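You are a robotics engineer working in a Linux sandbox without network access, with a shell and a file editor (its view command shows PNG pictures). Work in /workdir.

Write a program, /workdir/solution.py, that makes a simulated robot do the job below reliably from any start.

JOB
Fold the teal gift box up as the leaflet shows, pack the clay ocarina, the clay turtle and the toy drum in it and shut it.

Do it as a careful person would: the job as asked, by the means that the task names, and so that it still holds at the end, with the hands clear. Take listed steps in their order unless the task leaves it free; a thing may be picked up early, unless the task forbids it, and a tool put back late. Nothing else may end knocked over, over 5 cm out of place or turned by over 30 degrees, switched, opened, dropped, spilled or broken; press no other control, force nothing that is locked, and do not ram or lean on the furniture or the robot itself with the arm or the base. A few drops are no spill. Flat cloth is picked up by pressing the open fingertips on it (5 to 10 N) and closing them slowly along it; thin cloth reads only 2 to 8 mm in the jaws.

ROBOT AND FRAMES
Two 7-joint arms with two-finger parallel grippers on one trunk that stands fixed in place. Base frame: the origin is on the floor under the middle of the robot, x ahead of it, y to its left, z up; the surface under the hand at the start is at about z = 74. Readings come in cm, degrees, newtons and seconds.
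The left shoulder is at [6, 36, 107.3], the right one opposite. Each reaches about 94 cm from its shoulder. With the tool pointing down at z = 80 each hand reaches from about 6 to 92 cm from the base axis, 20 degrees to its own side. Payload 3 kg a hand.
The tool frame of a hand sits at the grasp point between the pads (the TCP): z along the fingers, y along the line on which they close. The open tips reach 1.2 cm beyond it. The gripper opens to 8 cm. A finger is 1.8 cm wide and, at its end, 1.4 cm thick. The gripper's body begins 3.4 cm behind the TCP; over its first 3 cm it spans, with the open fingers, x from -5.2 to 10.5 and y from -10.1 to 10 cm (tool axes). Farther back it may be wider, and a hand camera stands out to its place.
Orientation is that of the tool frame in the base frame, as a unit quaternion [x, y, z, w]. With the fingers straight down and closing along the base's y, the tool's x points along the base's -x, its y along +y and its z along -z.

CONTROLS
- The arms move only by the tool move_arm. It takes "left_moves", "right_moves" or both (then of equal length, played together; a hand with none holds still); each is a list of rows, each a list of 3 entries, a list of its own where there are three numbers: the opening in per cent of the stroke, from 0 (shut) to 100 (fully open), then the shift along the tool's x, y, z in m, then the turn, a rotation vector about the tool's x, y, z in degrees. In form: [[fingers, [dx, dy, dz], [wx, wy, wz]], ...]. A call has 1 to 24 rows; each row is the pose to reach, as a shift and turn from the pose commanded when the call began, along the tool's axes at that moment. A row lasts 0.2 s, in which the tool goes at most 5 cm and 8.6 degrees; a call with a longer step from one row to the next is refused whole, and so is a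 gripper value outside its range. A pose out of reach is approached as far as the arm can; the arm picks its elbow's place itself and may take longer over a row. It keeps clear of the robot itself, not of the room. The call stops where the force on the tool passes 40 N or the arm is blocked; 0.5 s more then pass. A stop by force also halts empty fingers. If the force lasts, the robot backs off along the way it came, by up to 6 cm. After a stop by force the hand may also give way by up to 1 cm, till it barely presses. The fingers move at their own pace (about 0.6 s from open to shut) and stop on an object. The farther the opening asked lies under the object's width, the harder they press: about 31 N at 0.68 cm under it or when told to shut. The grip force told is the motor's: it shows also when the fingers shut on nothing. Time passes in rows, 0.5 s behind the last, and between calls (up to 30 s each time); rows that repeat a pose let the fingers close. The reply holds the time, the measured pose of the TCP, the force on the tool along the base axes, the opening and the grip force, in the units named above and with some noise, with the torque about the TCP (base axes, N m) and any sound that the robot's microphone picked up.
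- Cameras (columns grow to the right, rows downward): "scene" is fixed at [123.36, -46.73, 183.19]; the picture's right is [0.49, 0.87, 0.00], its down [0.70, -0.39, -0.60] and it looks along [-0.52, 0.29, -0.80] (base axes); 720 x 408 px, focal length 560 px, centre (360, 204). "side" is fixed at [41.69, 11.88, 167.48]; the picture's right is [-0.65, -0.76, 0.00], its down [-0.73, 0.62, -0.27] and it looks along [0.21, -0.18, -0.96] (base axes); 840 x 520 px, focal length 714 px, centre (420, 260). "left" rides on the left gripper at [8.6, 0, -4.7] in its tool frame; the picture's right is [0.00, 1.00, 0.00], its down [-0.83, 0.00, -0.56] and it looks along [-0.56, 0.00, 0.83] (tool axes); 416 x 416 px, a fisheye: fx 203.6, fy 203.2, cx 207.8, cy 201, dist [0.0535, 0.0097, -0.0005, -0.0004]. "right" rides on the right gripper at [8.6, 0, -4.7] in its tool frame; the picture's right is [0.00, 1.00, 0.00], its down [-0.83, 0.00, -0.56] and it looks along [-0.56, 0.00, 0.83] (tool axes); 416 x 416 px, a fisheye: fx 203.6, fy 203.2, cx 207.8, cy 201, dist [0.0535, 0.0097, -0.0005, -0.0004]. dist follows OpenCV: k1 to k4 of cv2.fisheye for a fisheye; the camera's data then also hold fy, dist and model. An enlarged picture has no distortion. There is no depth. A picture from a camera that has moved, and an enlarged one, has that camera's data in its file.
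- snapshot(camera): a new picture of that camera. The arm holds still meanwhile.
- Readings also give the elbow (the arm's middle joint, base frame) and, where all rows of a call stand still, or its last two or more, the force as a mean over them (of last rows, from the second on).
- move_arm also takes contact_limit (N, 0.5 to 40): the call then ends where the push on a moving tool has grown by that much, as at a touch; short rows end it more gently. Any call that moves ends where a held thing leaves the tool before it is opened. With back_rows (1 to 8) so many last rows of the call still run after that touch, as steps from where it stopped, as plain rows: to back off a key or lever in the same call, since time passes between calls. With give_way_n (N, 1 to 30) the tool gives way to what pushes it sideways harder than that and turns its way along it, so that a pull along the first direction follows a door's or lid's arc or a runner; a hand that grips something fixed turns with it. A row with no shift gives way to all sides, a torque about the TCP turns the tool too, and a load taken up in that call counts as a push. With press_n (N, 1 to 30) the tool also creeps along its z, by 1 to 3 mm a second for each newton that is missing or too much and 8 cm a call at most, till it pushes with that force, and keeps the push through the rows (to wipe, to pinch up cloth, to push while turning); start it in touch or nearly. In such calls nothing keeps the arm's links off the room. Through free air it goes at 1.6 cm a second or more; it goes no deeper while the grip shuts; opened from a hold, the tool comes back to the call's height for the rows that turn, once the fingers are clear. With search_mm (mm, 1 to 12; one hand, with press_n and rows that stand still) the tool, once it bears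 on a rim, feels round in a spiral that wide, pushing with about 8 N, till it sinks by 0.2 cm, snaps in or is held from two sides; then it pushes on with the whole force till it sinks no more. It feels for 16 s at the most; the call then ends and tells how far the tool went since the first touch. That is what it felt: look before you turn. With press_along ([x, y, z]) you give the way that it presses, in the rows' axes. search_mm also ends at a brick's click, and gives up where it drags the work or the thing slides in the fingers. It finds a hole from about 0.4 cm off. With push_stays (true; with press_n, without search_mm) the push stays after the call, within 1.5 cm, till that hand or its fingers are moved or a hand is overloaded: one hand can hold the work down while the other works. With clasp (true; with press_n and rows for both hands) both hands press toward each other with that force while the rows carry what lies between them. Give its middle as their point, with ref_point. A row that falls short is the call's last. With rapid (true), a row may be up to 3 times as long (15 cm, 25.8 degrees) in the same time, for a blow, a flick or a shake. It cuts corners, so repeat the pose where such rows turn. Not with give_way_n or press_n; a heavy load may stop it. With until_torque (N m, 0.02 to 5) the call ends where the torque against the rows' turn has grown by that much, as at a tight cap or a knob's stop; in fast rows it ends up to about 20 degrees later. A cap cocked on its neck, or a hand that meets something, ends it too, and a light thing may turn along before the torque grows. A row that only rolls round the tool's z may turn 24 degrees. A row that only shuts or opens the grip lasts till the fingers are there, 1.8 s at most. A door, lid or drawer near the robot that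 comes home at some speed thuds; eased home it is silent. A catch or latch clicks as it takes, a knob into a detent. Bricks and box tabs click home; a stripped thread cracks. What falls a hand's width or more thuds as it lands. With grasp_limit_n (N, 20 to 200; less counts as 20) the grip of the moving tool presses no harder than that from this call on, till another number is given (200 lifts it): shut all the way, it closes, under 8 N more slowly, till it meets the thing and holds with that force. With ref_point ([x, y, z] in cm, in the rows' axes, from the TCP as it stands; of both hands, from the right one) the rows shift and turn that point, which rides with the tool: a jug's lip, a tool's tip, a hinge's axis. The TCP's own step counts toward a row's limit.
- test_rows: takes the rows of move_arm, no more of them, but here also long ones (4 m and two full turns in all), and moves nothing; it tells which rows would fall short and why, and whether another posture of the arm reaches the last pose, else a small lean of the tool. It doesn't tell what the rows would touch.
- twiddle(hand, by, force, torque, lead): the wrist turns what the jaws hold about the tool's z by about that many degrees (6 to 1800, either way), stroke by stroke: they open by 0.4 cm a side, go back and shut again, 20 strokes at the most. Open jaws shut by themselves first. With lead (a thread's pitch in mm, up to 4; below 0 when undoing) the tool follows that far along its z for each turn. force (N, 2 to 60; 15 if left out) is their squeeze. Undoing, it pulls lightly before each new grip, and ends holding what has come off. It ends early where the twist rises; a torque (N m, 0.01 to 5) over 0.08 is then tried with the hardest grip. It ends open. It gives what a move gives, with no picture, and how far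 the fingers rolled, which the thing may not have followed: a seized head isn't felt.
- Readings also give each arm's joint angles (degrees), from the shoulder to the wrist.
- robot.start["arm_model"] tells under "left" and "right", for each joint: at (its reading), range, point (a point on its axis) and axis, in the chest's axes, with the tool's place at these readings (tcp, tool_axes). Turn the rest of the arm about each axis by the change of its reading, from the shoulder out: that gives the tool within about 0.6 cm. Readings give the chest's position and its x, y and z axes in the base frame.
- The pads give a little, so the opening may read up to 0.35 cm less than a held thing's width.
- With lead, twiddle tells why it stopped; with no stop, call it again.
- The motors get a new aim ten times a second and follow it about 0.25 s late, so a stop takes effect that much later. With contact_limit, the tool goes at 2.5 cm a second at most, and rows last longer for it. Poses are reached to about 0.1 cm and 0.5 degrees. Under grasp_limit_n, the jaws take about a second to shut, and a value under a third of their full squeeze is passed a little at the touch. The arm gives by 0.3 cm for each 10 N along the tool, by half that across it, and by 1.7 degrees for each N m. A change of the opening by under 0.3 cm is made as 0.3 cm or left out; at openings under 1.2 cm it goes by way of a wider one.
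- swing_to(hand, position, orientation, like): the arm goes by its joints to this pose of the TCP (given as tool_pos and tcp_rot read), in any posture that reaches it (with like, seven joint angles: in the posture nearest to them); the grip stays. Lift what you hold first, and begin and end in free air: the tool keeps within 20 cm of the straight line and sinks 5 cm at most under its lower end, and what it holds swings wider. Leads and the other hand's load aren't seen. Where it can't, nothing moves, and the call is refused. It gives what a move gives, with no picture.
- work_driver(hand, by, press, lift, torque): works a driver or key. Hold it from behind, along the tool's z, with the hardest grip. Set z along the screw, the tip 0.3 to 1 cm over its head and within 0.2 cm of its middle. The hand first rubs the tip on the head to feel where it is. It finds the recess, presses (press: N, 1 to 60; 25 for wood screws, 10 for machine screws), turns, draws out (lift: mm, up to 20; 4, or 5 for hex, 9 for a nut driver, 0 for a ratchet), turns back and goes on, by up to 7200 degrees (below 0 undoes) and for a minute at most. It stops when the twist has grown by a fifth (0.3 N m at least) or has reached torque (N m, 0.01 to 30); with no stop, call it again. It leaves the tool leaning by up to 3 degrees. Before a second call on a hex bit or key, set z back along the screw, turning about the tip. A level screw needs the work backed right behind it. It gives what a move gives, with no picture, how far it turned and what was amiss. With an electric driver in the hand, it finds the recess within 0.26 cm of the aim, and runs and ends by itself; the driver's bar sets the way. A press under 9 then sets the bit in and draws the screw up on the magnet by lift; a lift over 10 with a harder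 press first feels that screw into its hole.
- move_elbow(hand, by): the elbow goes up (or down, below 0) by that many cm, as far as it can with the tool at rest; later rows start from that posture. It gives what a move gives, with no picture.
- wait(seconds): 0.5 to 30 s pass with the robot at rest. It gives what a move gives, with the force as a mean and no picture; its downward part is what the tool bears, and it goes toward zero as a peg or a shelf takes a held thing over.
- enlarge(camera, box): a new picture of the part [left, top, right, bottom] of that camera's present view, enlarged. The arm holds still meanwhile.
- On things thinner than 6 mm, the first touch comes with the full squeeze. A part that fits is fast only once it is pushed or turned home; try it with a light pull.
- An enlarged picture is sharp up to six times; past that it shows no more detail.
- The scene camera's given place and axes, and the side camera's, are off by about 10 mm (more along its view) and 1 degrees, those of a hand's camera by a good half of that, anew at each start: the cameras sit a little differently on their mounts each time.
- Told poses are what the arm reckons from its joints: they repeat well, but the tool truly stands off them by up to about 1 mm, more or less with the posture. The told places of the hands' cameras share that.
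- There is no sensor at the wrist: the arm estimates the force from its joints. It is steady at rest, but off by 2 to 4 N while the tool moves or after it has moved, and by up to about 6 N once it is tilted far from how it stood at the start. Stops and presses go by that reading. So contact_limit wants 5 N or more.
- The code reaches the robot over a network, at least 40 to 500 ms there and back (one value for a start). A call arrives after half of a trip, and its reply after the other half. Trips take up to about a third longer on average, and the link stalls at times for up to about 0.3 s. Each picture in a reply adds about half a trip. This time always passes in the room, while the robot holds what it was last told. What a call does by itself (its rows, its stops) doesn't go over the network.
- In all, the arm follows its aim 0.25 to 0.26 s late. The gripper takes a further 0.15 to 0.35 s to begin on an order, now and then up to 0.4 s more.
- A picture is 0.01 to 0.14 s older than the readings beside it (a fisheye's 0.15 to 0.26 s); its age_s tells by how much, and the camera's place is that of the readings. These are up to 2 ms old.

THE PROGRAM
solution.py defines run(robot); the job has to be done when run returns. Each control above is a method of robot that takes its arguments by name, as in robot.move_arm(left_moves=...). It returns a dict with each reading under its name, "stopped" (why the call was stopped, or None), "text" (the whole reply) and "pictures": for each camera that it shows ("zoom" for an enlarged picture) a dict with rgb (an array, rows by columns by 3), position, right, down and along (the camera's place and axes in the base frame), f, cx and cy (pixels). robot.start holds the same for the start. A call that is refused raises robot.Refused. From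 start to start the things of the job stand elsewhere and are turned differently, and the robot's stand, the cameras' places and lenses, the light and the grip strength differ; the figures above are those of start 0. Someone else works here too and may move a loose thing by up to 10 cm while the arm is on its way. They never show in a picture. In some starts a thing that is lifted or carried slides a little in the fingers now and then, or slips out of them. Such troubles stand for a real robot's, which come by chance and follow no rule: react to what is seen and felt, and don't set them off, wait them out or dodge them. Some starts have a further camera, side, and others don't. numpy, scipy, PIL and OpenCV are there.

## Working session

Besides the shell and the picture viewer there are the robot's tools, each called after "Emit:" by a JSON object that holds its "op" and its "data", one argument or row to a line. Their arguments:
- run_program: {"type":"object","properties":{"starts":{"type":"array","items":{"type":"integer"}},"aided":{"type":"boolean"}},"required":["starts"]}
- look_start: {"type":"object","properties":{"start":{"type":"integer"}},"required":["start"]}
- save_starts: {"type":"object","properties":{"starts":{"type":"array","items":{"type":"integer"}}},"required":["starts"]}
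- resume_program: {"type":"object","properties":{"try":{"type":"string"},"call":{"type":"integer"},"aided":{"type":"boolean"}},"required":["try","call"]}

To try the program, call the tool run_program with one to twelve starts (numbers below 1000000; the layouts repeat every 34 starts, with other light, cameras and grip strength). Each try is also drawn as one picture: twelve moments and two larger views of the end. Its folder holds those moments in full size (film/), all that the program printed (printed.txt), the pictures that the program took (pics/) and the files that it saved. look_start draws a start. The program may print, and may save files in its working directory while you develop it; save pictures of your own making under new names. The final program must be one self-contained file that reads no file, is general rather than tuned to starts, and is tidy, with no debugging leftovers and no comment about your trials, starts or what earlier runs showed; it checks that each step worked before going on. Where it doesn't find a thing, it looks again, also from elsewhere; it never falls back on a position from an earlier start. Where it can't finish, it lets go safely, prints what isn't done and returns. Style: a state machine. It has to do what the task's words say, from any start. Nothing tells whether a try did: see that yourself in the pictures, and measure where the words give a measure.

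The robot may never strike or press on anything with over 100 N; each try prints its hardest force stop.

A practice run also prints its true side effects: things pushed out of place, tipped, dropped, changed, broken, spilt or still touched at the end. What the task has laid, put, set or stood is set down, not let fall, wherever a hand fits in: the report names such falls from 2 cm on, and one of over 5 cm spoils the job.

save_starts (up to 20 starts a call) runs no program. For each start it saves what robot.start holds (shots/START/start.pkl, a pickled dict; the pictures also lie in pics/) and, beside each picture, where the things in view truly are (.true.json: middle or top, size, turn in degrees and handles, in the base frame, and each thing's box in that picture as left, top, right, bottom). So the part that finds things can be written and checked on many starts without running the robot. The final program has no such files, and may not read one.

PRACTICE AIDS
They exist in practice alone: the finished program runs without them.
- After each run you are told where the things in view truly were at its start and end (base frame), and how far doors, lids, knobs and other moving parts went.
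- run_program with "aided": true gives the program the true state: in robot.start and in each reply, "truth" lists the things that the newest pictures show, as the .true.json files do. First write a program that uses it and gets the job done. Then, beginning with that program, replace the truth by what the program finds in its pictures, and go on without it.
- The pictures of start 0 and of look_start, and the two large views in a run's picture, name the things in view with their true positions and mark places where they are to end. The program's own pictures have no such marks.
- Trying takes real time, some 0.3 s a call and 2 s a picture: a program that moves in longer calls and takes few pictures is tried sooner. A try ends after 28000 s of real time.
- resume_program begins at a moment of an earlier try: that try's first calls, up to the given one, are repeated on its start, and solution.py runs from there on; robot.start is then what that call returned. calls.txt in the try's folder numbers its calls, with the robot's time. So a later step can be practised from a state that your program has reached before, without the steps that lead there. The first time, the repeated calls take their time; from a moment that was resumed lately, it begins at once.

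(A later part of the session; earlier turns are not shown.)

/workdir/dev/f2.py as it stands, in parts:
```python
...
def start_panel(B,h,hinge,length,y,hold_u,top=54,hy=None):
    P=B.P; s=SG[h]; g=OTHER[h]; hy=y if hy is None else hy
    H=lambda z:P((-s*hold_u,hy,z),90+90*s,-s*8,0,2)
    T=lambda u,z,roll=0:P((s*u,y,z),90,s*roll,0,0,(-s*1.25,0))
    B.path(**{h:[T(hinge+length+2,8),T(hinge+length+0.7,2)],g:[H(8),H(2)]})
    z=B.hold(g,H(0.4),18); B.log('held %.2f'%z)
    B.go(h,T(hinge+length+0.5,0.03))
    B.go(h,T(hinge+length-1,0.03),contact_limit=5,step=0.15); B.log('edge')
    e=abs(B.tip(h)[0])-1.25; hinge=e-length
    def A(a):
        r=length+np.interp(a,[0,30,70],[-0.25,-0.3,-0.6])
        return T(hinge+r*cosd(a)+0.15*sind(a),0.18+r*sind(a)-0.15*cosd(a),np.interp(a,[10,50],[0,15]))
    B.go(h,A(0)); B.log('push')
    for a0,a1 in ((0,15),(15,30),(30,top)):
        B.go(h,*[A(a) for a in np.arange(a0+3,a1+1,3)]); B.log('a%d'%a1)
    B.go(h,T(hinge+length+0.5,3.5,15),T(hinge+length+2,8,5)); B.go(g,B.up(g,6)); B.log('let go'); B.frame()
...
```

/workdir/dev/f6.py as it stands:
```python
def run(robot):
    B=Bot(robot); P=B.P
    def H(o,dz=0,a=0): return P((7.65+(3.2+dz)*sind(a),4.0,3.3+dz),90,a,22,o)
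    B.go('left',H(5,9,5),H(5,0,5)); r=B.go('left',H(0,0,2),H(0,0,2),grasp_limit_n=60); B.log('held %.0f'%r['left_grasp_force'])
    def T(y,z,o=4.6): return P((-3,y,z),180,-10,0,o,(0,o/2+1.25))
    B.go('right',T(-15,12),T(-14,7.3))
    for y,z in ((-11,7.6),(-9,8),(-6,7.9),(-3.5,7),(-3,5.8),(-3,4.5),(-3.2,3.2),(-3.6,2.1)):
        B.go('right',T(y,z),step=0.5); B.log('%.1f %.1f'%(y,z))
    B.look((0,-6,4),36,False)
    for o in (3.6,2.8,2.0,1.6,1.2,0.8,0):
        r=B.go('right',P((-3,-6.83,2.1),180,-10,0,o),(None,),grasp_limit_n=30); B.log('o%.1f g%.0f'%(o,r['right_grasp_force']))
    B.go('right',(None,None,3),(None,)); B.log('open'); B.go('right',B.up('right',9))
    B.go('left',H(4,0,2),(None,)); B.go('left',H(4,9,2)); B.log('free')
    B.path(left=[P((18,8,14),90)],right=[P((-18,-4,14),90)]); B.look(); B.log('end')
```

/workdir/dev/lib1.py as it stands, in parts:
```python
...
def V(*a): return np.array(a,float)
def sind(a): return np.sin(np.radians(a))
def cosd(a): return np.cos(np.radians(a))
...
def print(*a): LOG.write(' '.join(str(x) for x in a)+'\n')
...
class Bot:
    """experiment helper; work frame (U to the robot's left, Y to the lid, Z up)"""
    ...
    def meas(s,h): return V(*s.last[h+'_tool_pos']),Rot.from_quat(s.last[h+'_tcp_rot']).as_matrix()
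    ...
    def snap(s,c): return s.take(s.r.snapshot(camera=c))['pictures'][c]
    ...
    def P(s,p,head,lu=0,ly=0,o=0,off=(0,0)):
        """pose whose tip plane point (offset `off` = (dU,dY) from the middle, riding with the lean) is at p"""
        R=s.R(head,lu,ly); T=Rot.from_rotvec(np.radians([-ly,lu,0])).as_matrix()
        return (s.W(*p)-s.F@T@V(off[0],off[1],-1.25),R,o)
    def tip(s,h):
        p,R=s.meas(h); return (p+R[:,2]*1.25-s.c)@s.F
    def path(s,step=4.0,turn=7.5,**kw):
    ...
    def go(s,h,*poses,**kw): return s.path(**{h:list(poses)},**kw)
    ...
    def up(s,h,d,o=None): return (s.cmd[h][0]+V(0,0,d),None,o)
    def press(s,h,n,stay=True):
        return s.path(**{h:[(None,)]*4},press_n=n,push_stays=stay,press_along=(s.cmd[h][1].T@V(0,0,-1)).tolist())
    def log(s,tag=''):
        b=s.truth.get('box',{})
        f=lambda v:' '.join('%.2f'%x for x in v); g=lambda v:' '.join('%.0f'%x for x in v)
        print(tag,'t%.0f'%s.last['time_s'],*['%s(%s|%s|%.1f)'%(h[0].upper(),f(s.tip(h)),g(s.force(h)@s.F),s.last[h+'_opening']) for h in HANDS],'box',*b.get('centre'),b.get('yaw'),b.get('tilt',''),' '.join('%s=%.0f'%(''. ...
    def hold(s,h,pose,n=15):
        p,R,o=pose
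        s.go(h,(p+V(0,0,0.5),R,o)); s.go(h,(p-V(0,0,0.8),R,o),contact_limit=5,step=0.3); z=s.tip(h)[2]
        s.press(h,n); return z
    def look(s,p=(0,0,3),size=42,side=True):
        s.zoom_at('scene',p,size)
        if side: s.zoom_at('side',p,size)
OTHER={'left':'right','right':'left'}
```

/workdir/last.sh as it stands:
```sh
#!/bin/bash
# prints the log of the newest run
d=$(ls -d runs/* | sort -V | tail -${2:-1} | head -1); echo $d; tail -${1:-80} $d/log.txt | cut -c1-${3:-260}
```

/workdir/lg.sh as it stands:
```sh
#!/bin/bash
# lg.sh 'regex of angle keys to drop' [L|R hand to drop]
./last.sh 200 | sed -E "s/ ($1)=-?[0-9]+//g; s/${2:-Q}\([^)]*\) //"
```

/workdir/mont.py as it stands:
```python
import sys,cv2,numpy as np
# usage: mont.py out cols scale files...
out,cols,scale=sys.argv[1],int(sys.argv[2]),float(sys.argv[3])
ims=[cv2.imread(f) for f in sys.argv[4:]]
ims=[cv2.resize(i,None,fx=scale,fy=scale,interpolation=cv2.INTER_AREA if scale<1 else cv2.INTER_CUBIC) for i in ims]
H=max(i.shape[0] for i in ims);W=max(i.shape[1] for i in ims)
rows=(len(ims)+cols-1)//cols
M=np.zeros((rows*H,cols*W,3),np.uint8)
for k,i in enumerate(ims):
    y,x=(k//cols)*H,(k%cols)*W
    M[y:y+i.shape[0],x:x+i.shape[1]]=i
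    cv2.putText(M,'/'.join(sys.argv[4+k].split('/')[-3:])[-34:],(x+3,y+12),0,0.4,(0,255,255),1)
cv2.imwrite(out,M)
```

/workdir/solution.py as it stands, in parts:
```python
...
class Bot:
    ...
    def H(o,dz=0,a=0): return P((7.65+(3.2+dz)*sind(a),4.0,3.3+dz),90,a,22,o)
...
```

View /workdir/v/a.png

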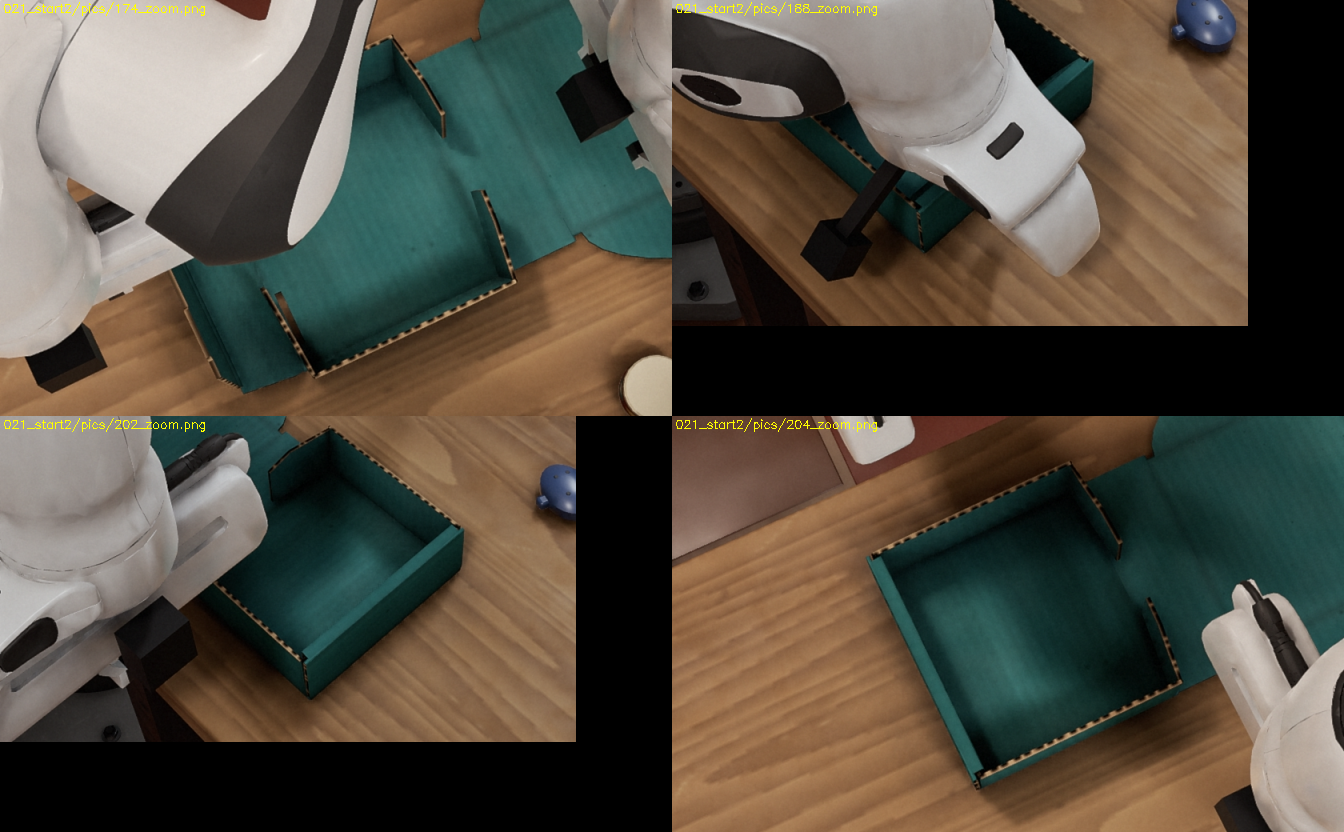

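```bash
cd /workdir; tail -3 runs/021_start2/calls.txt
python3 - <<'E'
import json,glob
print(glob.glob('start0/*'),glob.glob('pics/*')[:10])
E
```

```text
167 267.3 s enlarge
168 267.4 s snapshot
169 267.6 s enlarge
['start0/pics'] []
```

```bash
cd /workdir; cat > dev/f7.py <<'E'
def run(robot):
    B=Bot(robot); P=B.P
    print(json.dumps([t for t in B.truth.values() if t['name'].endswith(('inner wall','wall top','box'))]))
    for u in (-4,4):
        T=lambda z:P((u,-6.7,z),90,0,0,0)
        B.go('right',T(12),T(6.2)); r=B.go('right',T(4.8),contact_limit=5,step=0.15); B.log('touch'); print(r['text'][-400:])
        for n in (6,12,20):
            r=B.press('right',n,False); B.log('press %d'%n); print([l for l in r['text'].split('\n') if not l.startswith(('left','right','chest'))])
        B.go('right',B.up('right',5)); B.log('up')
    B.go('right',P((-18,-4,14),90)); B.look((0,-6,3),22); B.log('end')
E
cat dev/lib1.py dev/f7.py > solution.py
```

```text
(no output)
```

Emit:
{"op": "resume_program", "data": {
  "try": "021_start2",
  "call": 169,
  "aided": true
}}

```text
start 2: the program ran to its end; ended at 289 s after 17 calls; force stops 0; side effects: none; picture: runs/022_start2/film.png
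truly, at the start (base frame, cm): teal gift box middle [59.5, -3.9, 74.1], turned 91.0 degrees; clay ocarina middle [64.4, 14.5, 75.1], turned -19.0 degrees; teal gift box inside top [59.3, -3.9, 74.3], turned 91.0 degrees; clay turtle middle [65.9, 21.5, 75.1], turned 170.0 degrees; toy drum middle [43.8, 14.4, 75.1], turned 152.0 degrees; leaflet middle [59.8, 38.0, 87.3], turned 5.0 degrees; teal gift box left back ear middle [50.0, -14.4, 74.1], turned to 0.0 degrees (shut 90.0, open 0.0); teal gift box left side middle [59.7, -14.1, 74.1], turned to -0.0 degrees (shut 90.0, open 0.0); teal gift box back wall middle [49.7, -4.2, 74.1], turned to -0.0 degrees (shut 90.0, open 0.0); teal gift box left lid wing middle [40.5, -13.5, 74.1], turned to 0.0 degrees (shut 90.0, open 0.0); teal gift box lid middle [40.5, -4.4, 74.1], turned to 0.0 degrees (shut 90.0, open 0.0); teal gift box left front ear middle [69.5, -13.9, 74.1], turned to -0.0 degrees (shut 90.0, open 0.0); teal gift box right back ear middle [49.5, 6.0, 74.1], turned to 0.0 degrees (shut 90.0, open 0.0); teal gift box front wall middle [69.2, -3.7, 74.1], turned to -0.0 degrees (shut 90.0, open 0.0); teal gift box lid flap middle [31.8, -4.6, 74.1], turned to 0.0 degrees (shut 90.0, open 0.0); teal gift box right lid wing middle [40.0, 4.7, 74.1], turned to 0.0 degrees (shut 90.0, open 0.0)
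truly, at the end (base frame, cm): teal gift box middle [56.3, -3.8, 74.2], turned 91.0 degrees; clay ocarina middle [64.4, 14.5, 75.1], turned -19.0 degrees; teal gift box inside top [56.1, -3.8, 74.3], turned 91.0 degrees; clay turtle middle [65.9, 21.5, 75.1], turned 170.0 degrees; toy drum middle [43.8, 14.4, 75.1], turned 152.0 degrees; teal gift box left side middle [56.4, -11.5, 76.7], turned to 89.1 degrees (shut 90.0, open 0.0); teal gift box right side middle [56.2, 3.9, 76.7], turned to 89.1 degrees (shut 90.0, open 0.0); teal gift box right back ear middle [49.0, 1.0, 76.7], turned to 83.2 degrees (shut 90.0, open 0.0); teal gift box left front ear middle [63.2, -8.4, 76.7], turned to 89.6 degrees (shut 90.0, open 0.0); teal gift box right lid wing middle [36.9, 5.1, 74.2], turned to 1.3 degrees (shut 90.0, open 0.0); teal gift box wall top middle [63.1, -3.7, 79.3], turned to 87.6 degrees (shut 90.0, open 0.0); teal gift box left back ear middle [49.1, -8.7, 76.7], turned to 82.9 degrees (shut 90.0, open 0.0); teal gift box inner wall middle [62.7, -3.7, 76.8], turned to 91.6 degrees (shut 90.0, open 0.0); teal gift box front wall middle [63.4, -3.7, 76.7], turned to 89.4 degrees (shut 90.0, open 0.0); teal gift box right front ear middle [63.0, 1.1, 76.7], turned to 89.6 degrees (shut 90.0, open 0.0); teal gift box back wall middle [46.5, -3.9, 74.2], turned to -0.0 degrees (shut 90.0, open 0.0)
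truly, parts that move: teal gift box left back ear turns from 90 (shut) to 0 (open) degrees: 0 at the start, 0 to 83 on the way, 82.9 at the end; teal gift box left side turns from 90 (shut) to 0 (open) degrees: -0 at the start, -0 to 90.1 on the way, 89.1 at the end; teal gift box back wall turns from 90 (shut) to 0 (open) degrees: -0 at the start, -1.1 to 0.7 on the way, -0 at the end; teal gift box left lid wing turns from 90 (shut) to 0 (open) degrees: 0 at the start, 0 to 0.1 on the way, 0.1 at the end; teal gift box lid turns from 90 (shut) to 0 (open) degrees: 0 at the start, 0 to 0 on the way, 0 at the end; teal gift box left front ear turns from 90 (shut) to 0 (open) degrees: -0 at the start, -0 to 100.7 on the way, 89.6 at the end; teal gift box right back ear turns from 90 (shut) to 0 (open) degrees: 0 at the start, 0 to 83.3 on the way, 83.2 at the end; teal gift box front wall turns from 90 (shut) to 0 (open) degrees: -0 at the start, -0 to 90.6 on the way, 89.4 at the end
```

```bash
cd /workdir; ./lg.sh 'lbe|rbe|rlw' L; d=$(ls -d runs/* | tail -1); head -1 $d/log.txt; python3 mont.py v/a.png 2 0.8 $(ls $d/pics/*zoom.png | tail -2)
```

```text
runs/022_start2
[{"name": "teal gift box", "centre": [56.2, -3.8, 74.2], "size": [15.3, 14.3, 0.3], "yaw": 91.0, "tilt": 0, "foot_top_z": [74.0, 74.3]}, {"name": "teal gift box wall top", "centre": [63.1, -3.7, 79.3], "moves": "turns", "axis": [0.01, -1.0, 0.0], "pivot": [63.
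touch t272 R(-4.04 -6.78 5.53|1 -0 1|0.0) box 56.2 -3.8 74.2 91.0 0 fw=90 iw=99 lfe=90 ls=89 rfe=90 rs=89 wt=80
5]
right_elbow: [30.4, -27.9, 127.4]
right joints allow a turn about the tool's z of: [120.0, -270.0]
chest position: [-0.0, 0.0, 107.28]
chest axes: [[1.0, 0.0, 0.0], [0.0, 1.0, 0.0], [0.0, 0.0, 1.0]]
stops so far: 2, the hardest at 44 N
stopped in row 8 (right hand): the force on the tool changed by as much as was asked; the commanded pose now lies on the row's line, as far along as the tool got
press 6 t273 R(-4.00 -6.83 5.49|-0 1 6|0.0) box 56.2 -3.8 74.2 91.0 0 bw=-1 fw=90 iw=99 lfe=90 ls=89 rfe=90 rs=89 wt=80
['time_s: 273.3', 'heard: click, click', 'stops so far: 2, the hardest at 44 N']
press 12 t275 R(-4.00 -6.85 5.48|-0 2 12|0.0) box 56.3 -3.8 74.2 91.0 1 bw=-1 fw=90 iw=99 lfe=90 ls=89 rfe=90 rs=89 wt=80
['time_s: 274.7', 'stops so far: 2, the hardest at 44 N']
press 20 t276 R(-3.98 -7.05 5.43|-1 2 20|0.0) box 56.3 -3.8 74.5 91.0 2 bw=-1 fw=90 iw=95 lfe=90 ls=89 rfe=90 rs=89 wt=84
['time_s: 276.1', 'stops so far: 2, the hardest at 44 N']
up t277 R(-4.08 -6.76 9.31|-1 -2 -1|0.0) box 56.2 -3.8 74.2 91.0 0 fw=90 iw=94 lfe=90 ls=89 rfe=90 rs=89 wt=85
touch t282 R(4.06 -6.71 5.44|1 -1 2|0.0) box 56.2 -3.8 74.2 91.0 0 fw=89 iw=94 lfe=90 ls=89 rfe=90 rs=89 wt=85
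]
right_elbow: [33.01, -27.81, 123.78]
right joints allow a turn about the tool's z of: [0.0, -270.0]
chest position: [-0.0, 0.0, 107.28]
chest axes: [[1.0, 0.0, 0.0], [0.0, 1.0, 0.0], [0.0, 0.0, 1.0]]
stops so far: 2, the hardest at 44 N
stopped in row 8 (right hand): the force on the tool changed by as much as was asked; the commanded pose now lies on the row's line, as far along as the tool got
press 6 t283 R(4.07 -6.75 5.42|0 1 7|0.0) box 56.2 -3.8 74.2 91.0 0 bw=-1 fw=89 iw=94 lfe=90 ls=89 rfe=90 rs=89 wt=85
['time_s: 282.9', 'stops so far: 2, the hardest at 44 N']
press 12 t284 R(4.08 -6.78 5.40|0 1 12|0.0) box 56.3 -3.8 74.2 91.0 1 bw=-1 fw=89 iw=94 lfe=90 ls=89 rfe=90 rs=89 wt=85
['time_s: 284.3', 'stops so far: 2, the hardest at 44 N']
press 20 t286 R(4.10 -6.95 5.37|-1 2 20|0.0) box 56.3 -3.7 74.4 91.0 2 bw=-1 fw=89 iw=92 lfe=90 ls=89 rfe=90 rs=89 wt=87
['time_s: 285.7', 'stops so far: 2, the hardest at 44 N']
up t287 R(3.99 -6.70 9.31|1 -1 0|0.0) box 56.3 -3.8 74.2 91.0 0 fw=89 iw=92 lfe=90 ls=89 rfe=90 rs=89 wt=88
end t289 R(-17.93 -3.91 13.97|1 -2 2|0.0) box 56.3 -3.8 74.2 91.0 0 fw=89 iw=92 lfe=90 ls=89 rfe=90 rs=89 wt=88
[{"name": "teal gift box", "centre": [56.2, -3.8, 74.2], "size": [15.3, 14.3, 0.3], "yaw": 91.0, "tilt": 0, "foot_top_z": [74.0, 74.3]}, {"name": "teal gift box wall top", "centre": [63.1, -3.7, 79.3], "moves": "turns", "axis": [0.01, -1.0, 0.0], "pivot": [63.4, -3.7, 79.3], "now": 77.2, "shut_open": [90.0, 0.0]}, {"name": "teal gift box inner wall", "centre": [62.7, -3.7, 76.9], "handles": [[62.7, -3.7, 75.2]], "moves": "turns", "axis": [0.01, -1.0, 0.0], "pivot": [62.8, -3.7, 79.4], "now": 101.8, "shut_open": [90.0, 0.0]}]
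```

```bash
cd /workdir
tail -2 runs/022_start2/calls.txt; cat dev/tops.py; python3 dev/tops.py 2 25
```

```text
185 288.9 s snapshot
186 289.1 s enlarge
import pickle,cv2,numpy as np,sys
def rect(p,x0,x1,y0,y1,res,z=74):
    xs=np.arange(x1,x0,-res); ys=np.arange(y1,y0,-res)
    X,Y=np.meshgrid(xs,ys,indexing='ij')
    d=np.stack([X,Y,np.full_like(X,z)],-1)-np.array(p['position'])
    zz=d@np.array(p['along']); u=p['cx']+p['f']*(d@np.array(p['right']))/zz; v=p['cy']+p['f']*(d@np.array(p['down']))/zz
    return cv2.remap(p['rgb'][...,::-1].copy(),u.astype('f4'),v.astype('f4'),cv2.INTER_LINEAR)
ims=[]
for s in map(int,sys.argv[1:]):
    d=pickle.load(open(f'shots/{s}/start.pkl','rb'))
    res=0.3; im=rect(d['pictures']['scene'],15,110,-50,35,res)
    for x in range(20,110,10):
        r=int((110-x)/res); cv2.line(im,(0,r),(8,r),(0,255,255),1); cv2.putText(im,str(x),(9,r+3),0,0.3,(0,255,255))
    for y in range(-40,40,10):
        c=int((35-y)/res); cv2.line(im,(c,im.shape[0]),(c,im.shape[0]-8),(0,255,255),1); cv2.putText(im,str(y),(c-8,im.shape[0]-10),0,0.3,(0,255,255))
    cv2.putText(im,str(s),(im.shape[1]-30,15),0,0.55,(255,255,0),2)
    ims.append(im)
while len(ims)%6: ims.append(ims[0]*0)
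cv2.imwrite('v/a.png',np.vstack([np.hstack(ims[i:i+6]) for i in range(0,len(ims),6)]))
```

View /workdir/v/a.png

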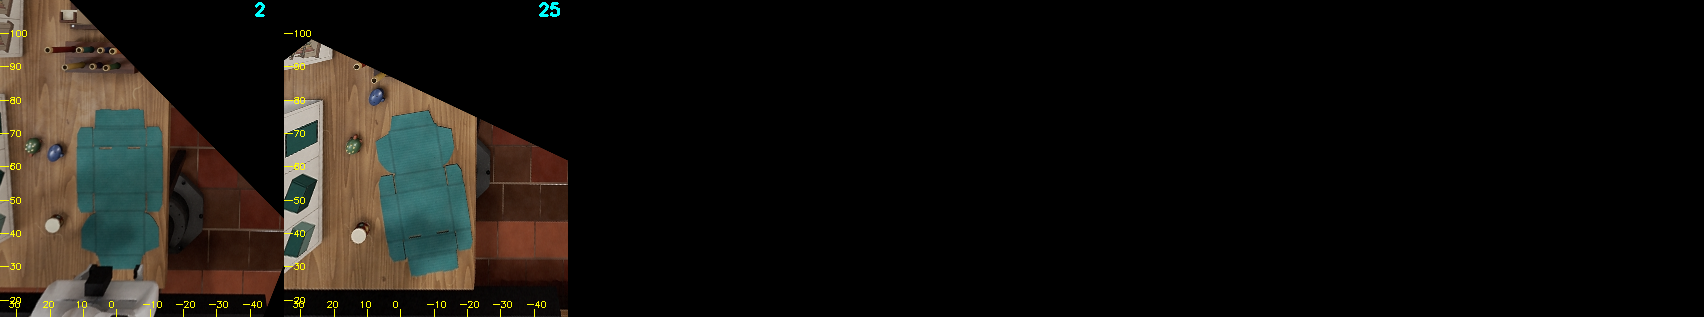

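```bash
cd /workdir; cat > dev/f8.py <<'E'
def holder(B,g,y):
    s=SG[g]; H=lambda z:B.P((s*4.4,y,z),90-90*s,s*10,0,5)
    B.go(g,H(9),H(2)); z=B.hold(g,H(0.6),24); B.log('held %.2f'%z)
def fold(B,h,T,edge,length,tag):
    """T(d,z,a): pose with the inner tip corner at distance d, height z"""
    B.go(h,T(edge+1.5,9,0),T(edge+0.8,1.5,0),T(edge+0.6,0.03,0))
    d0=B.cmd[h][0].copy(); out=T(edge+1.6,0.03,0)[0]-d0
    B.go(h,T(edge-1,0.03,0),contact_limit=5,step=0.15); B.log(tag+' edge')
    e=edge+0.6+(B.meas(h)[0]-d0)@out; hinge=e-length
    def A(a):
        r=length+np.interp(a,[0,30,70,110],[-0.25,-0.3,-0.7,-1.2])
        return T(hinge+r*cosd(a)+0.15*sind(a),0.18+r*sind(a)-0.15*cosd(a),a)
    B.go(h,A(0))
    for a0,a1,da in ((0,30,3),(30,54,3),(54,90,4),(90,130,5),(130,165,5)):
        B.go(h,*[A(a) for a in np.arange(a0+da,a1+1,da)]); B.log('a%d'%a1)
    B.press(h,8,False); B.log('press')
    B.r.wait(seconds=1.5)
    B.go(h,*[A(a) for a in np.arange(160,59,-10)]); B.go(h,B.up(h,5)); B.log('off')
def run(robot):
    B=Bot(robot); P=B.P
    holder(B,'left',17)
    fold(B,'right',lambda d,z,a:P((-4.4,d,z+0.16),180,-10,np.interp(a,[10,50,100,150],[0,15,10,0]),0,(0,-1.25)),29.9,4.3,'flap')
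    for h in ('left','right'):
        s=SG[h]; g=OTHER[h]
        holder(B,g,19); B.go(h,B.up(h,9))
        def T(d,z,a):
            t=np.interp(a,[50,95],[0,1])
            return P((s*d,20.2,z),90-90*s*t,s*np.interp(a,[10,50,95],[0,15,10]),0,0,(-s*(1.25-0.35*t+0.3*sind(180*t)),0))
        fold(B,h,T,11.47,4.28,'wing')
    B.go('left',B.up('left',9))
    B.path(left=[P((18,8,14),90)],right=[P((-18,8,14),90)]); B.look((0,12,3),50); B.log('end')
E
cat dev/lib1.py dev/f8.py > solution.py
```

```text
(no output)
```

Emit:
{"op": "resume_program", "data": {
  "try": "022_start2",
  "call": 186,
  "aided": true
}}

```text
start 2: the program ran to its end; ended at 401 s after 56 calls; force stops 0; side effects: none; picture: runs/023_start2/film.png
truly, at the start (base frame, cm): teal gift box middle [59.5, -3.9, 74.1], turned 91.0 degrees; clay ocarina middle [64.4, 14.5, 75.1], turned -19.0 degrees; teal gift box inside top [59.3, -3.9, 74.3], turned 91.0 degrees; clay turtle middle [65.9, 21.5, 75.1], turned 170.0 degrees; toy drum middle [43.8, 14.4, 75.1], turned 152.0 degrees; leaflet middle [59.8, 38.0, 87.3], turned 5.0 degrees; teal gift box left back ear middle [50.0, -14.4, 74.1], turned to 0.0 degrees (shut 90.0, open 0.0); teal gift box left side middle [59.7, -14.1, 74.1], turned to -0.0 degrees (shut 90.0, open 0.0); teal gift box back wall middle [49.7, -4.2, 74.1], turned to -0.0 degrees (shut 90.0, open 0.0); teal gift box left lid wing middle [40.5, -13.5, 74.1], turned to 0.0 degrees (shut 90.0, open 0.0); teal gift box lid middle [40.5, -4.4, 74.1], turned to 0.0 degrees (shut 90.0, open 0.0); teal gift box left front ear middle [69.5, -13.9, 74.1], turned to -0.0 degrees (shut 90.0, open 0.0); teal gift box right back ear middle [49.5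, 6.0, 74.1], turned to 0.0 degrees (shut 90.0, open 0.0); teal gift box front wall middle [69.2, -3.7, 74.1], turned to -0.0 degrees (shut 90.0, open 0.0); teal gift box lid flap middle [31.8, -4.6, 74.1], turned to 0.0 degrees (shut 90.0, open 0.0); teal gift box right lid wing middle [40.0, 4.7, 74.1], turned to 0.0 degrees (shut 90.0, open 0.0)
truly, at the end (base frame, cm): teal gift box middle [56.3, -3.7, 74.2], turned 91.0 degrees; clay ocarina middle [64.4, 14.5, 75.1], turned -19.0 degrees; teal gift box inside top [56.1, -3.7, 74.3], turned 91.0 degrees; clay turtle middle [65.9, 21.5, 75.1], turned 170.0 degrees; toy drum middle [43.8, 14.4, 75.1], turned 152.0 degrees; teal gift box right side middle [56.2, 4.0, 76.7], turned to 89.1 degrees (shut 90.0, open 0.0); teal gift box right back ear middle [49.1, 1.0, 76.7], turned to 83.2 degrees (shut 90.0, open 0.0); teal gift box left side middle [56.5, -11.4, 76.7], turned to 89.1 degrees (shut 90.0, open 0.0); teal gift box left back ear middle [49.2, -8.7, 76.7], turned to 82.9 degrees (shut 90.0, open 0.0); teal gift box right lid wing middle [37.0, 3.0, 76.1], turned to 95.1 degrees (shut 90.0, open 0.0); teal gift box left lid wing middle [37.2, -11.1, 76.1], turned to 95.0 degrees (shut 90.0, open 0.0); teal gift box right front ear middle [63.1, 1.2, 76.7], turned to 89.6 degrees (shut 90.0, open 0.0); teal gift box back wall middle [46.6, -3.9, 74.2], turned to -0.0 degrees (shut 90.0, open 0.0); teal gift box wall top middle [63.2, -3.6, 79.3], turned to 87.6 degrees (shut 90.0, open 0.0); teal gift box lid middle [37.4, -4.0, 74.1], turned to 0.0 degrees (shut 90.0, open 0.0); teal gift box inner wall middle [62.8, -3.6, 76.8], turned to 91.6 degrees (shut 90.0, open 0.0)
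truly, parts that move: teal gift box left back ear turns from 90 (shut) to 0 (open) degrees: 0 at the start, 0 to 82.9 on the way, 82.9 at the end; teal gift box left side turns from 90 (shut) to 0 (open) degrees: -0 at the start, -0 to 89.1 on the way, 89.1 at the end; teal gift box back wall turns from 90 (shut) to 0 (open) degrees: -0 at the start, -1.1 to -0 on the way, -0 at the end; teal gift box left lid wing turns from 90 (shut) to 0 (open) degrees: 0 at the start, 0 to 167.4 on the way, 95 at the end; teal gift box lid turns from 90 (shut) to 0 (open) degrees: 0 at the start, -0.1 to 0.1 on the way, 0 at the end; teal gift box left front ear turns from 90 (shut) to 0 (open) degrees: -0 at the start, -0 to 89.6 on the way, 89.6 at the end; teal gift box right back ear turns from 90 (shut) to 0 (open) degrees: 0 at the start, 0 to 83.2 on the way, 83.2 at the end; teal gift box front wall turns from 90 (shut) to 0 (open) degrees: -0 at the start, -0 to 89.6 on the way, 89.4 at the end
```

```bash
cd /workdir; ./lg.sh 'lbe|rbe|fw|iw|lfe|rfe|ls|rs|wt'; d=$(ls -d runs/* | tail -1); python3 mont.py v/a.png 2 0.8 $(ls $d/pics/*zoom.png | tail -2); tail -1 $d/calls.txt
```

```text
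runs/023_start2
held 0.45 t297 L(4.38 17.00 0.40|2 4 25|5.0) R(-17.97 -3.76 14.05|1 -1 1|0.0) box 56.2 -3.8 74.2 91.0 0 rlw=1
flap edge t302 L(4.37 16.99 0.41|2 4 23|5.0) R(-4.38 31.21 0.24|2 1 0|0.0) box 56.3 -3.7 74.2 91.0 0 rlw=1
a30 t306 L(4.34 16.94 0.39|2 4 23|5.0) R(-4.44 30.45 2.01|1 0 0|0.0) box 56.3 -3.7 74.2 91.0 0 rlw=1
a54 t308 L(4.34 16.94 0.39|2 4 23|5.0) R(-4.31 29.20 2.98|0 -1 -0|0.0) box 56.3 -3.7 74.2 91.0 0 rlw=1
a90 t310 L(4.34 16.94 0.39|2 4 23|5.0) R(-4.34 27.01 3.48|1 -1 -0|0.0) box 56.3 -3.7 74.2 91.0 0 rlw=1
a130 t313 L(4.33 16.93 0.39|2 4 23|5.0) R(-4.40 25.01 2.70|1 -1 2|0.0) box 56.3 -3.7 74.2 91.0 0 rlw=1
a165 t315 L(4.33 16.93 0.38|3 5 25|5.0) R(-4.35 23.97 1.27|3 1 2|0.0) box 56.3 -3.7 74.2 91.0 0 rlw=1
press t316 L(4.33 16.93 0.38|2 4 25|5.0) R(-4.43 23.92 0.82|1 0 2|0.0) box 56.3 -3.7 74.2 91.0 0 rlw=1
off t322 L(4.33 16.93 0.39|2 4 22|5.0) R(-4.25 28.88 8.18|2 -0 0|0.0) box 56.4 -3.7 74.2 91.0 0 rlw=1
held 0.44 t328 L(4.33 16.93 0.38|2 4 25|5.0) R(-4.44 18.91 0.39|-1 4 25|5.0) box 56.4 -3.7 74.2 91.0 0 rlw=1
wing edge t335 L(12.88 20.16 0.01|0 1 -0|0.0) R(-4.44 18.90 0.39|-0 4 23|5.0) box 56.4 -3.7 74.2 91.0 0 rlw=1
a30 t339 L(12.25 20.21 1.81|4 -0 -2|0.0) R(-4.44 18.90 0.39|-1 5 23|5.0) box 56.3 -3.7 74.2 91.0 0 llw=1 rlw=28
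a54 t341 L(11.18 20.06 3.00|9 -2 7|0.0) R(-4.46 18.90 0.39|-2 4 24|5.0) box 56.3 -3.7 74.2 91.0 0 llw=1 rlw=50
a90 t345 L(8.56 20.17 3.34|1 -1 0|0.0) R(-4.46 18.90 0.39|-1 4 23|5.0) box 56.3 -3.7 74.2 91.0 0 llw=1 rlw=87
a130 t348 L(6.32 20.19 2.51|2 -2 2|0.0) R(-4.46 18.90 0.39|-1 4 24|5.0) box 56.3 -3.7 74.2 91.0 0 llw=1 rlw=128
a165 t350 L(5.22 20.19 1.05|0 -3 5|0.0) R(-4.46 18.90 0.39|-1 4 24|5.0) box 56.3 -3.7 74.2 91.0 0 llw=1 rlw=162
press t351 L(5.14 20.22 0.79|-2 -2 4|0.0) R(-4.46 18.90 0.39|-1 4 23|5.0) box 56.3 -3.7 74.2 91.0 0 llw=1 rlw=168
off t358 L(10.76 20.22 7.78|-1 -0 -1|0.0) R(-4.46 18.89 0.39|-2 4 24|5.0) box 56.3 -3.7 74.2 91.0 0 llw=1 rlw=95
held 0.43 t365 L(4.44 19.00 0.38|3 2 24|5.0) R(-4.46 18.89 0.39|-1 3 23|5.0) box 56.4 -3.7 74.2 91.0 0 llw=1 rlw=95
wing edge t372 L(4.44 19.00 0.38|3 2 24|5.0) R(-12.77 20.15 0.04|-0 -0 -0|0.0) box 56.4 -3.7 74.2 91.0 0 llw=1 rlw=95
a30 t376 L(4.44 19.00 0.38|5 3 25|5.0) R(-12.17 20.17 1.85|-4 -2 -2|0.0) box 56.3 -3.7 74.2 91.0 0 llw=29 rlw=95
a54 t378 L(4.44 19.00 0.38|4 2 24|5.0) R(-11.04 20.01 2.98|-10 -2 7|0.0) box 56.3 -3.7 74.2 91.0 0 llw=50 rlw=95
a90 t382 L(4.47 19.01 0.38|4 3 24|5.0) R(-8.45 20.15 3.32|-4 -1 1|0.0) box 56.3 -3.7 74.2 91.0 0 llw=87 rlw=95
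a130 t384 L(4.46 19.00 0.38|4 3 25|5.0) R(-6.29 20.16 2.48|-5 -1 1|0.0) box 56.3 -3.7 74.2 91.0 0 llw=127 rlw=95
a165 t386 L(4.46 19.00 0.38|4 3 24|5.0) R(-5.16 20.18 0.99|-3 -2 4|0.0) box 56.3 -3.7 74.2 91.0 0 llw=163 rlw=95
press t388 L(4.46 19.00 0.38|4 3 25|5.0) R(-5.10 20.17 0.78|-0 -1 5|0.0) box 56.3 -3.7 74.2 91.0 0 llw=167 rlw=95
off t396 L(4.46 19.00 0.38|4 2 25|5.0) R(-10.56 20.20 7.80|0 -1 -0|0.0) box 56.3 -3.7 74.2 91.0 0 llw=95 rlw=95
end t401 L(18.05 7.94 13.96|-2 -0 0|0.0) R(-18.03 7.88 13.99|1 1 -1|0.0) box 56.3 -3.7 74.2 91.0 0 llw=95 rlw=95
242 401.3 s enlarge
```

View /workdir/v/a.png

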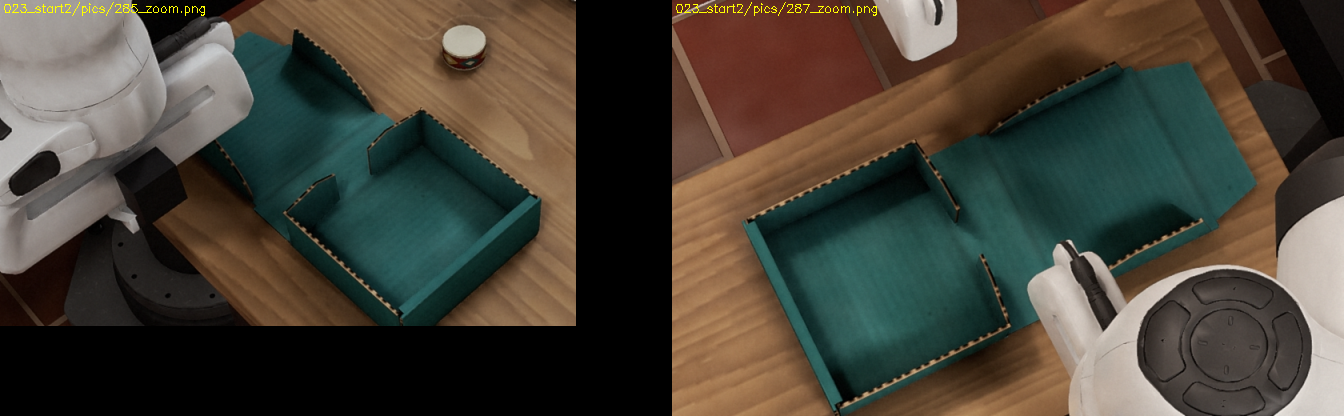

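```bash
cd /workdir
python3 - <<'E'
s=open('dev/f8.py').read()
s=s[:s.index('def run(')].replace("def fold(B,h,T,edge,length,tag):","def fold(B,h,T,edge,length,tag,push=0.25):").replace("[-0.25,-0.3,-0.7,-1.2]","[-push,-push,-0.55,-1.2]").replace("B.go(h,A(0))\n","B.go(h,A(0)); B.log('push')\n")
s=s.replace("B.r.wait(seconds=1.5)","B.r.wait(seconds=1.5); B.snap('side'); B.log('waited')").replace("B.press(h,8,False)","B.press(h,14,False)")
s+='''def run(robot):
    B=Bot(robot); P=B.P
    holder(B,'left',16.8)
    fold(B,'right',lambda d,z,a:P((-4.4,d,z),180,np.interp(a,[50,90,150],[0,-8,-4]),np.interp(a,[10,50,100,150],[0,15,10,0]),0,(0,-1.25)),29.9,4.3,'flap',0.4)
    B.go('left',B.up('left',9))
    B.path(left=[P((20,8,14),90)],right=[P((-20,8,14),90)]); B.look((0,12,3),50); B.log('end')
'''
open('dev/f9.py','w').write(s)
E
cat dev/lib1.py dev/f9.py > solution.py
```

```text
(no output)
```

Emit:
{"op": "resume_program", "data": {
  "try": "023_start2",
  "call": 242,
  "aided": true
}}

```text
start 2: the program ran to its end; ended at 441 s after 23 calls; force stops 0; side effects: none; picture: runs/024_start2/film.png
truly, at the start (base frame, cm): teal gift box middle [59.5, -3.9, 74.1], turned 91.0 degrees; clay ocarina middle [64.4, 14.5, 75.1], turned -19.0 degrees; teal gift box inside top [59.3, -3.9, 74.3], turned 91.0 degrees; clay turtle middle [65.9, 21.5, 75.1], turned 170.0 degrees; toy drum middle [43.8, 14.4, 75.1], turned 152.0 degrees; leaflet middle [59.8, 38.0, 87.3], turned 5.0 degrees; teal gift box left back ear middle [50.0, -14.4, 74.1], turned to 0.0 degrees (shut 90.0, open 0.0); teal gift box left side middle [59.7, -14.1, 74.1], turned to -0.0 degrees (shut 90.0, open 0.0); teal gift box back wall middle [49.7, -4.2, 74.1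], turned to -0.0 degrees (shut 90.0, open 0.0); teal gift box left lid wing middle [40.5, -13.5, 74.1], turned to 0.0 degrees (shut 90.0, open 0.0); teal gift box lid middle [40.5, -4.4, 74.1], turned to 0.0 degrees (shut 90.0, open 0.0); teal gift box left front ear middle [69.5, -13.9, 74.1], turned to -0.0 degrees (shut 90.0, open 0.0); teal gift box right back ear middle [49.5, 6.0, 74.1], turned to 0.0 degrees (shut 90.0, open 0.0); teal gift box front wall middle [69.2, -3.7, 74.1], turned to -0.0 degrees (shut 90.0, open 0.0); teal gift box lid flap middle [31.8, -4.6, 74.1], turned to 0.0 degrees (shut 90.0, open 0.0); teal gift box right lid wing middle [40.0, 4.7, 74.1], turned to 0.0 degrees (shut 90.0, open 0.0)
truly, at the end (base frame, cm): teal gift box middle [56.4, -3.6, 74.2], turned 91.0 degrees; clay ocarina middle [64.4, 14.5, 75.1], turned -19.0 degrees; teal gift box inside top [56.2, -3.6, 74.3], turned 91.0 degrees; clay turtle middle [65.9, 21.5, 75.1], turned 170.0 degrees; toy drum middle [43.8, 14.4, 75.1], turned 152.0 degrees; teal gift box right side middle [56.2, 4.1, 76.7], turned to 89.1 degrees (shut 90.0, open 0.0); teal gift box left side middle [56.6, -11.3, 76.7], turned to 89.1 degrees (shut 90.0, open 0.0); teal gift box left back ear middle [49.3, -8.7, 76.7], turned to 82.9 degrees (shut 90.0, open 0.0); teal gift box right back ear middle [49.1, 1.1, 76.7], turned to 83.2 degrees (shut 90.0, open 0.0); teal gift box left lid wing middle [37.3, -11.1, 76.1], turned to 95.0 degrees (shut 90.0, open 0.0); teal gift box right lid wing middle [37.0, 3.0, 76.1], turned to 95.1 degrees (shut 90.0, open 0.0); teal gift box right front ear middle [63.1, 1.3, 76.7], turned to 89.6 degrees (shut 90.0, open 0.0); teal gift box back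 wall middle [46.7, -3.9, 74.2], turned to -0.0 degrees (shut 90.0, open 0.0); leaflet middle [59.8, 38.0, 87.3], turned 5.0 degrees; teal gift box wall top middle [63.2, -3.5, 79.3], turned to 87.6 degrees (shut 90.0, open 0.0); teal gift box lid middle [37.5, -4.1, 74.1], turned to 0.0 degrees (shut 90.0, open 0.0)
truly, parts that move: teal gift box left back ear turns from 90 (shut) to 0 (open) degrees: 0 at the start, 0 to 82.9 on the way, 82.9 at the end; teal gift box left side turns from 90 (shut) to 0 (open) degrees: -0 at the start, -0 to 89.1 on the way, 89.1 at the end; teal gift box back wall turns from 90 (shut) to 0 (open) degrees: -0 at the start, -0.1 to -0 on the way, -0 at the end; teal gift box left lid wing turns from 90 (shut) to 0 (open) degrees: 0 at the start, 0 to 167.4 on the way, 95 at the end; teal gift box lid turns from 90 (shut) to 0 (open) degrees: 0 at the start, 0 to 0.1 on the way, 0 at the end; teal gift box left front ear turns from 90 (shut) to 0 (open) degrees: -0 at the start, -0 to -0 on the way, -0 at the end; teal gift box right back ear turns from 90 (shut) to 0 (open) degrees: 0 at the start, 0 to 83.2 on the way, 83.2 at the end; teal gift box front wall turns from 90 (shut) to 0 (open) degrees: -0 at the start, -0 to 89.4 on the way, 89.4 at the end
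```

```bash
cd /workdir; ./lg.sh 'lbe|rbe|fw|iw|lfe|rfe|ls|rs|wt'; d=$(ls -d runs/* | tail -1); python3 mont.py v/a.png 2 0.8 $(ls $d/pics/*zoom.png | tail -2); tail -1 $d/calls.txt
```

```text
runs/024_start2
held 0.45 t409 L(4.38 16.82 0.39|4 4 23|5.0) R(-18.13 7.95 14.03|1 -0 -0|0.0) box 56.3 -3.7 74.2 91.0 0 llw=95 rlw=95
flap edge t416 L(4.37 16.82 0.39|6 2 22|5.0) R(-4.42 31.13 0.04|1 2 0|0.0) box 56.3 -3.7 74.2 91.0 0 llw=95 rlw=95
push t416 L(4.36 16.74 0.40|4 1 25|5.0) R(-4.48 31.00 0.06|-2 9 2|0.0) box 56.4 -3.7 74.2 91.0 0 llw=95 rlw=95
a30 t419 L(4.35 16.73 0.40|4 0 25|5.0) R(-4.47 30.51 1.79|-4 8 -1|0.0) box 56.4 -3.6 74.2 91.0 0 llw=95 lf=26 rlw=95
a54 t421 L(4.35 16.73 0.40|3 -0 24|5.0) R(-4.47 29.41 2.96|-1 7 2|0.0) box 56.4 -3.6 74.2 91.0 0 llw=95 lf=49 rlw=95
a90 t424 L(4.35 16.73 0.40|4 0 24|5.0) R(-4.37 27.07 3.42|0 3 1|0.0) box 56.4 -3.6 74.2 91.0 0 llw=95 lf=87 rlw=95
a130 t426 L(4.35 16.73 0.40|4 0 25|5.0) R(-4.39 24.84 2.55|2 2 2|0.0) box 56.4 -3.6 74.2 91.0 0 llw=95 lf=130 rlw=95
a165 t428 L(4.35 16.73 0.40|3 0 24|5.0) R(-4.39 23.81 1.20|1 1 3|0.0) box 56.4 -3.6 74.2 91.0 0 llw=95 lf=163 rlw=95
press t429 L(4.35 16.73 0.40|3 0 24|5.0) R(-4.37 23.67 0.62|2 -3 9|0.0) box 56.4 -3.6 74.2 91.0 0 llw=95 lf=172 rlw=95
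waited t429 L(4.35 16.73 0.40|3 0 24|5.0) R(-4.37 23.67 0.62|2 -3 9|0.0) box 56.4 -3.6 74.2 91.0 0 llw=95 lf=172 rlw=95
off t436 L(4.34 16.73 0.40|4 -0 24|5.0) R(-4.39 28.94 7.80|1 -2 -0|0.0) box 56.4 -3.6 74.2 91.0 0 llw=95 lf=98 rlw=95
end t441 L(20.02 7.91 13.93|-2 0 -1|0.0) R(-19.99 8.04 13.90|2 -0 1|0.0) box 56.4 -3.6 74.2 91.0 0 llw=95 rlw=95
265 441.2 s enlarge
```

```bash
cd /workdir
cat > dev/f10.py <<'E'
def run(robot):
    B=Bot(robot); P=B.P
    H=lambda z:P((3,-6.8,z),270,0,-25,6,(0,0.6))
    def T(y,z,roll=0): return P((0,y,z),180,0,roll,0,(0,-1.25))
    B.path(left=[H(12),H(7)],right=[T(28,12),T(26.6,2)])
    z=B.hold('left',H(5.7),16); B.log('held %.2f'%z)
    B.go('right',T(26.3,0.03)); B.go('right',T(24.7,0.03),contact_limit=5,step=0.15); B.log('edge')
    e=B.tip('right')[1]-1.25; d=e-25.72
    def A(b,psi,r,roll):
        a=b+psi
        return T(d+7.16+5.11*cosd(b)+r*cosd(a)+0.15*sind(a),0.18+5.11*sind(b)+r*sind(a)-0.15*cosd(a),roll)
    keys=[(0,0,13.1,0),(8,8,13.1,3),(22,18,13.0,10),(45,25,12.4,15),(72,25,11.5,15),(88,37,11,15),None,(90,52,11,10),(90,66,11,5),(90,74,11,0),(90,82,11,0),(90,88,11,0)]
    B.go('right',A(*keys[0])); B.log('push'); k0=keys[0]
    for k1 in keys[1:]:
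        if k1 is None:
            B.look((0,3,8),44)
            B.go('left',B.up('left',1),P((10,-14,10),270,0,-25,6),P((22,-8,14),270,0,0,6)); B.log('holder off'); continue
        n=int(abs(k1[0]+k1[1]-k0[0]-k0[1])/2)+1
        r=B.go('right',*[A(*(V(*k0)+(V(*k1)-V(*k0))*t)) for t in np.linspace(0,1,n+1)[1:]]); k0=k1; B.log(str(k1[:2]))
        if k1[1] in (66,74): B.look((0,0,6),30,False)
        if r['stopped']: break
    for n in (6,14):
        r=B.press('right',n,False); B.log('press %d'%n); print([l for l in r['text'].split('\n') if l.startswith('heard')])
    B.go('right',B.up('right',3),step=0.3); B.go('right',B.up('right',8),P((-20,0,16),180)); B.log('off')
    B.r.wait(seconds=5); B.look((0,0,5),34); B.log('end')
E
cat dev/lib1.py dev/f10.py > solution.py
```

```text
(no output)
```

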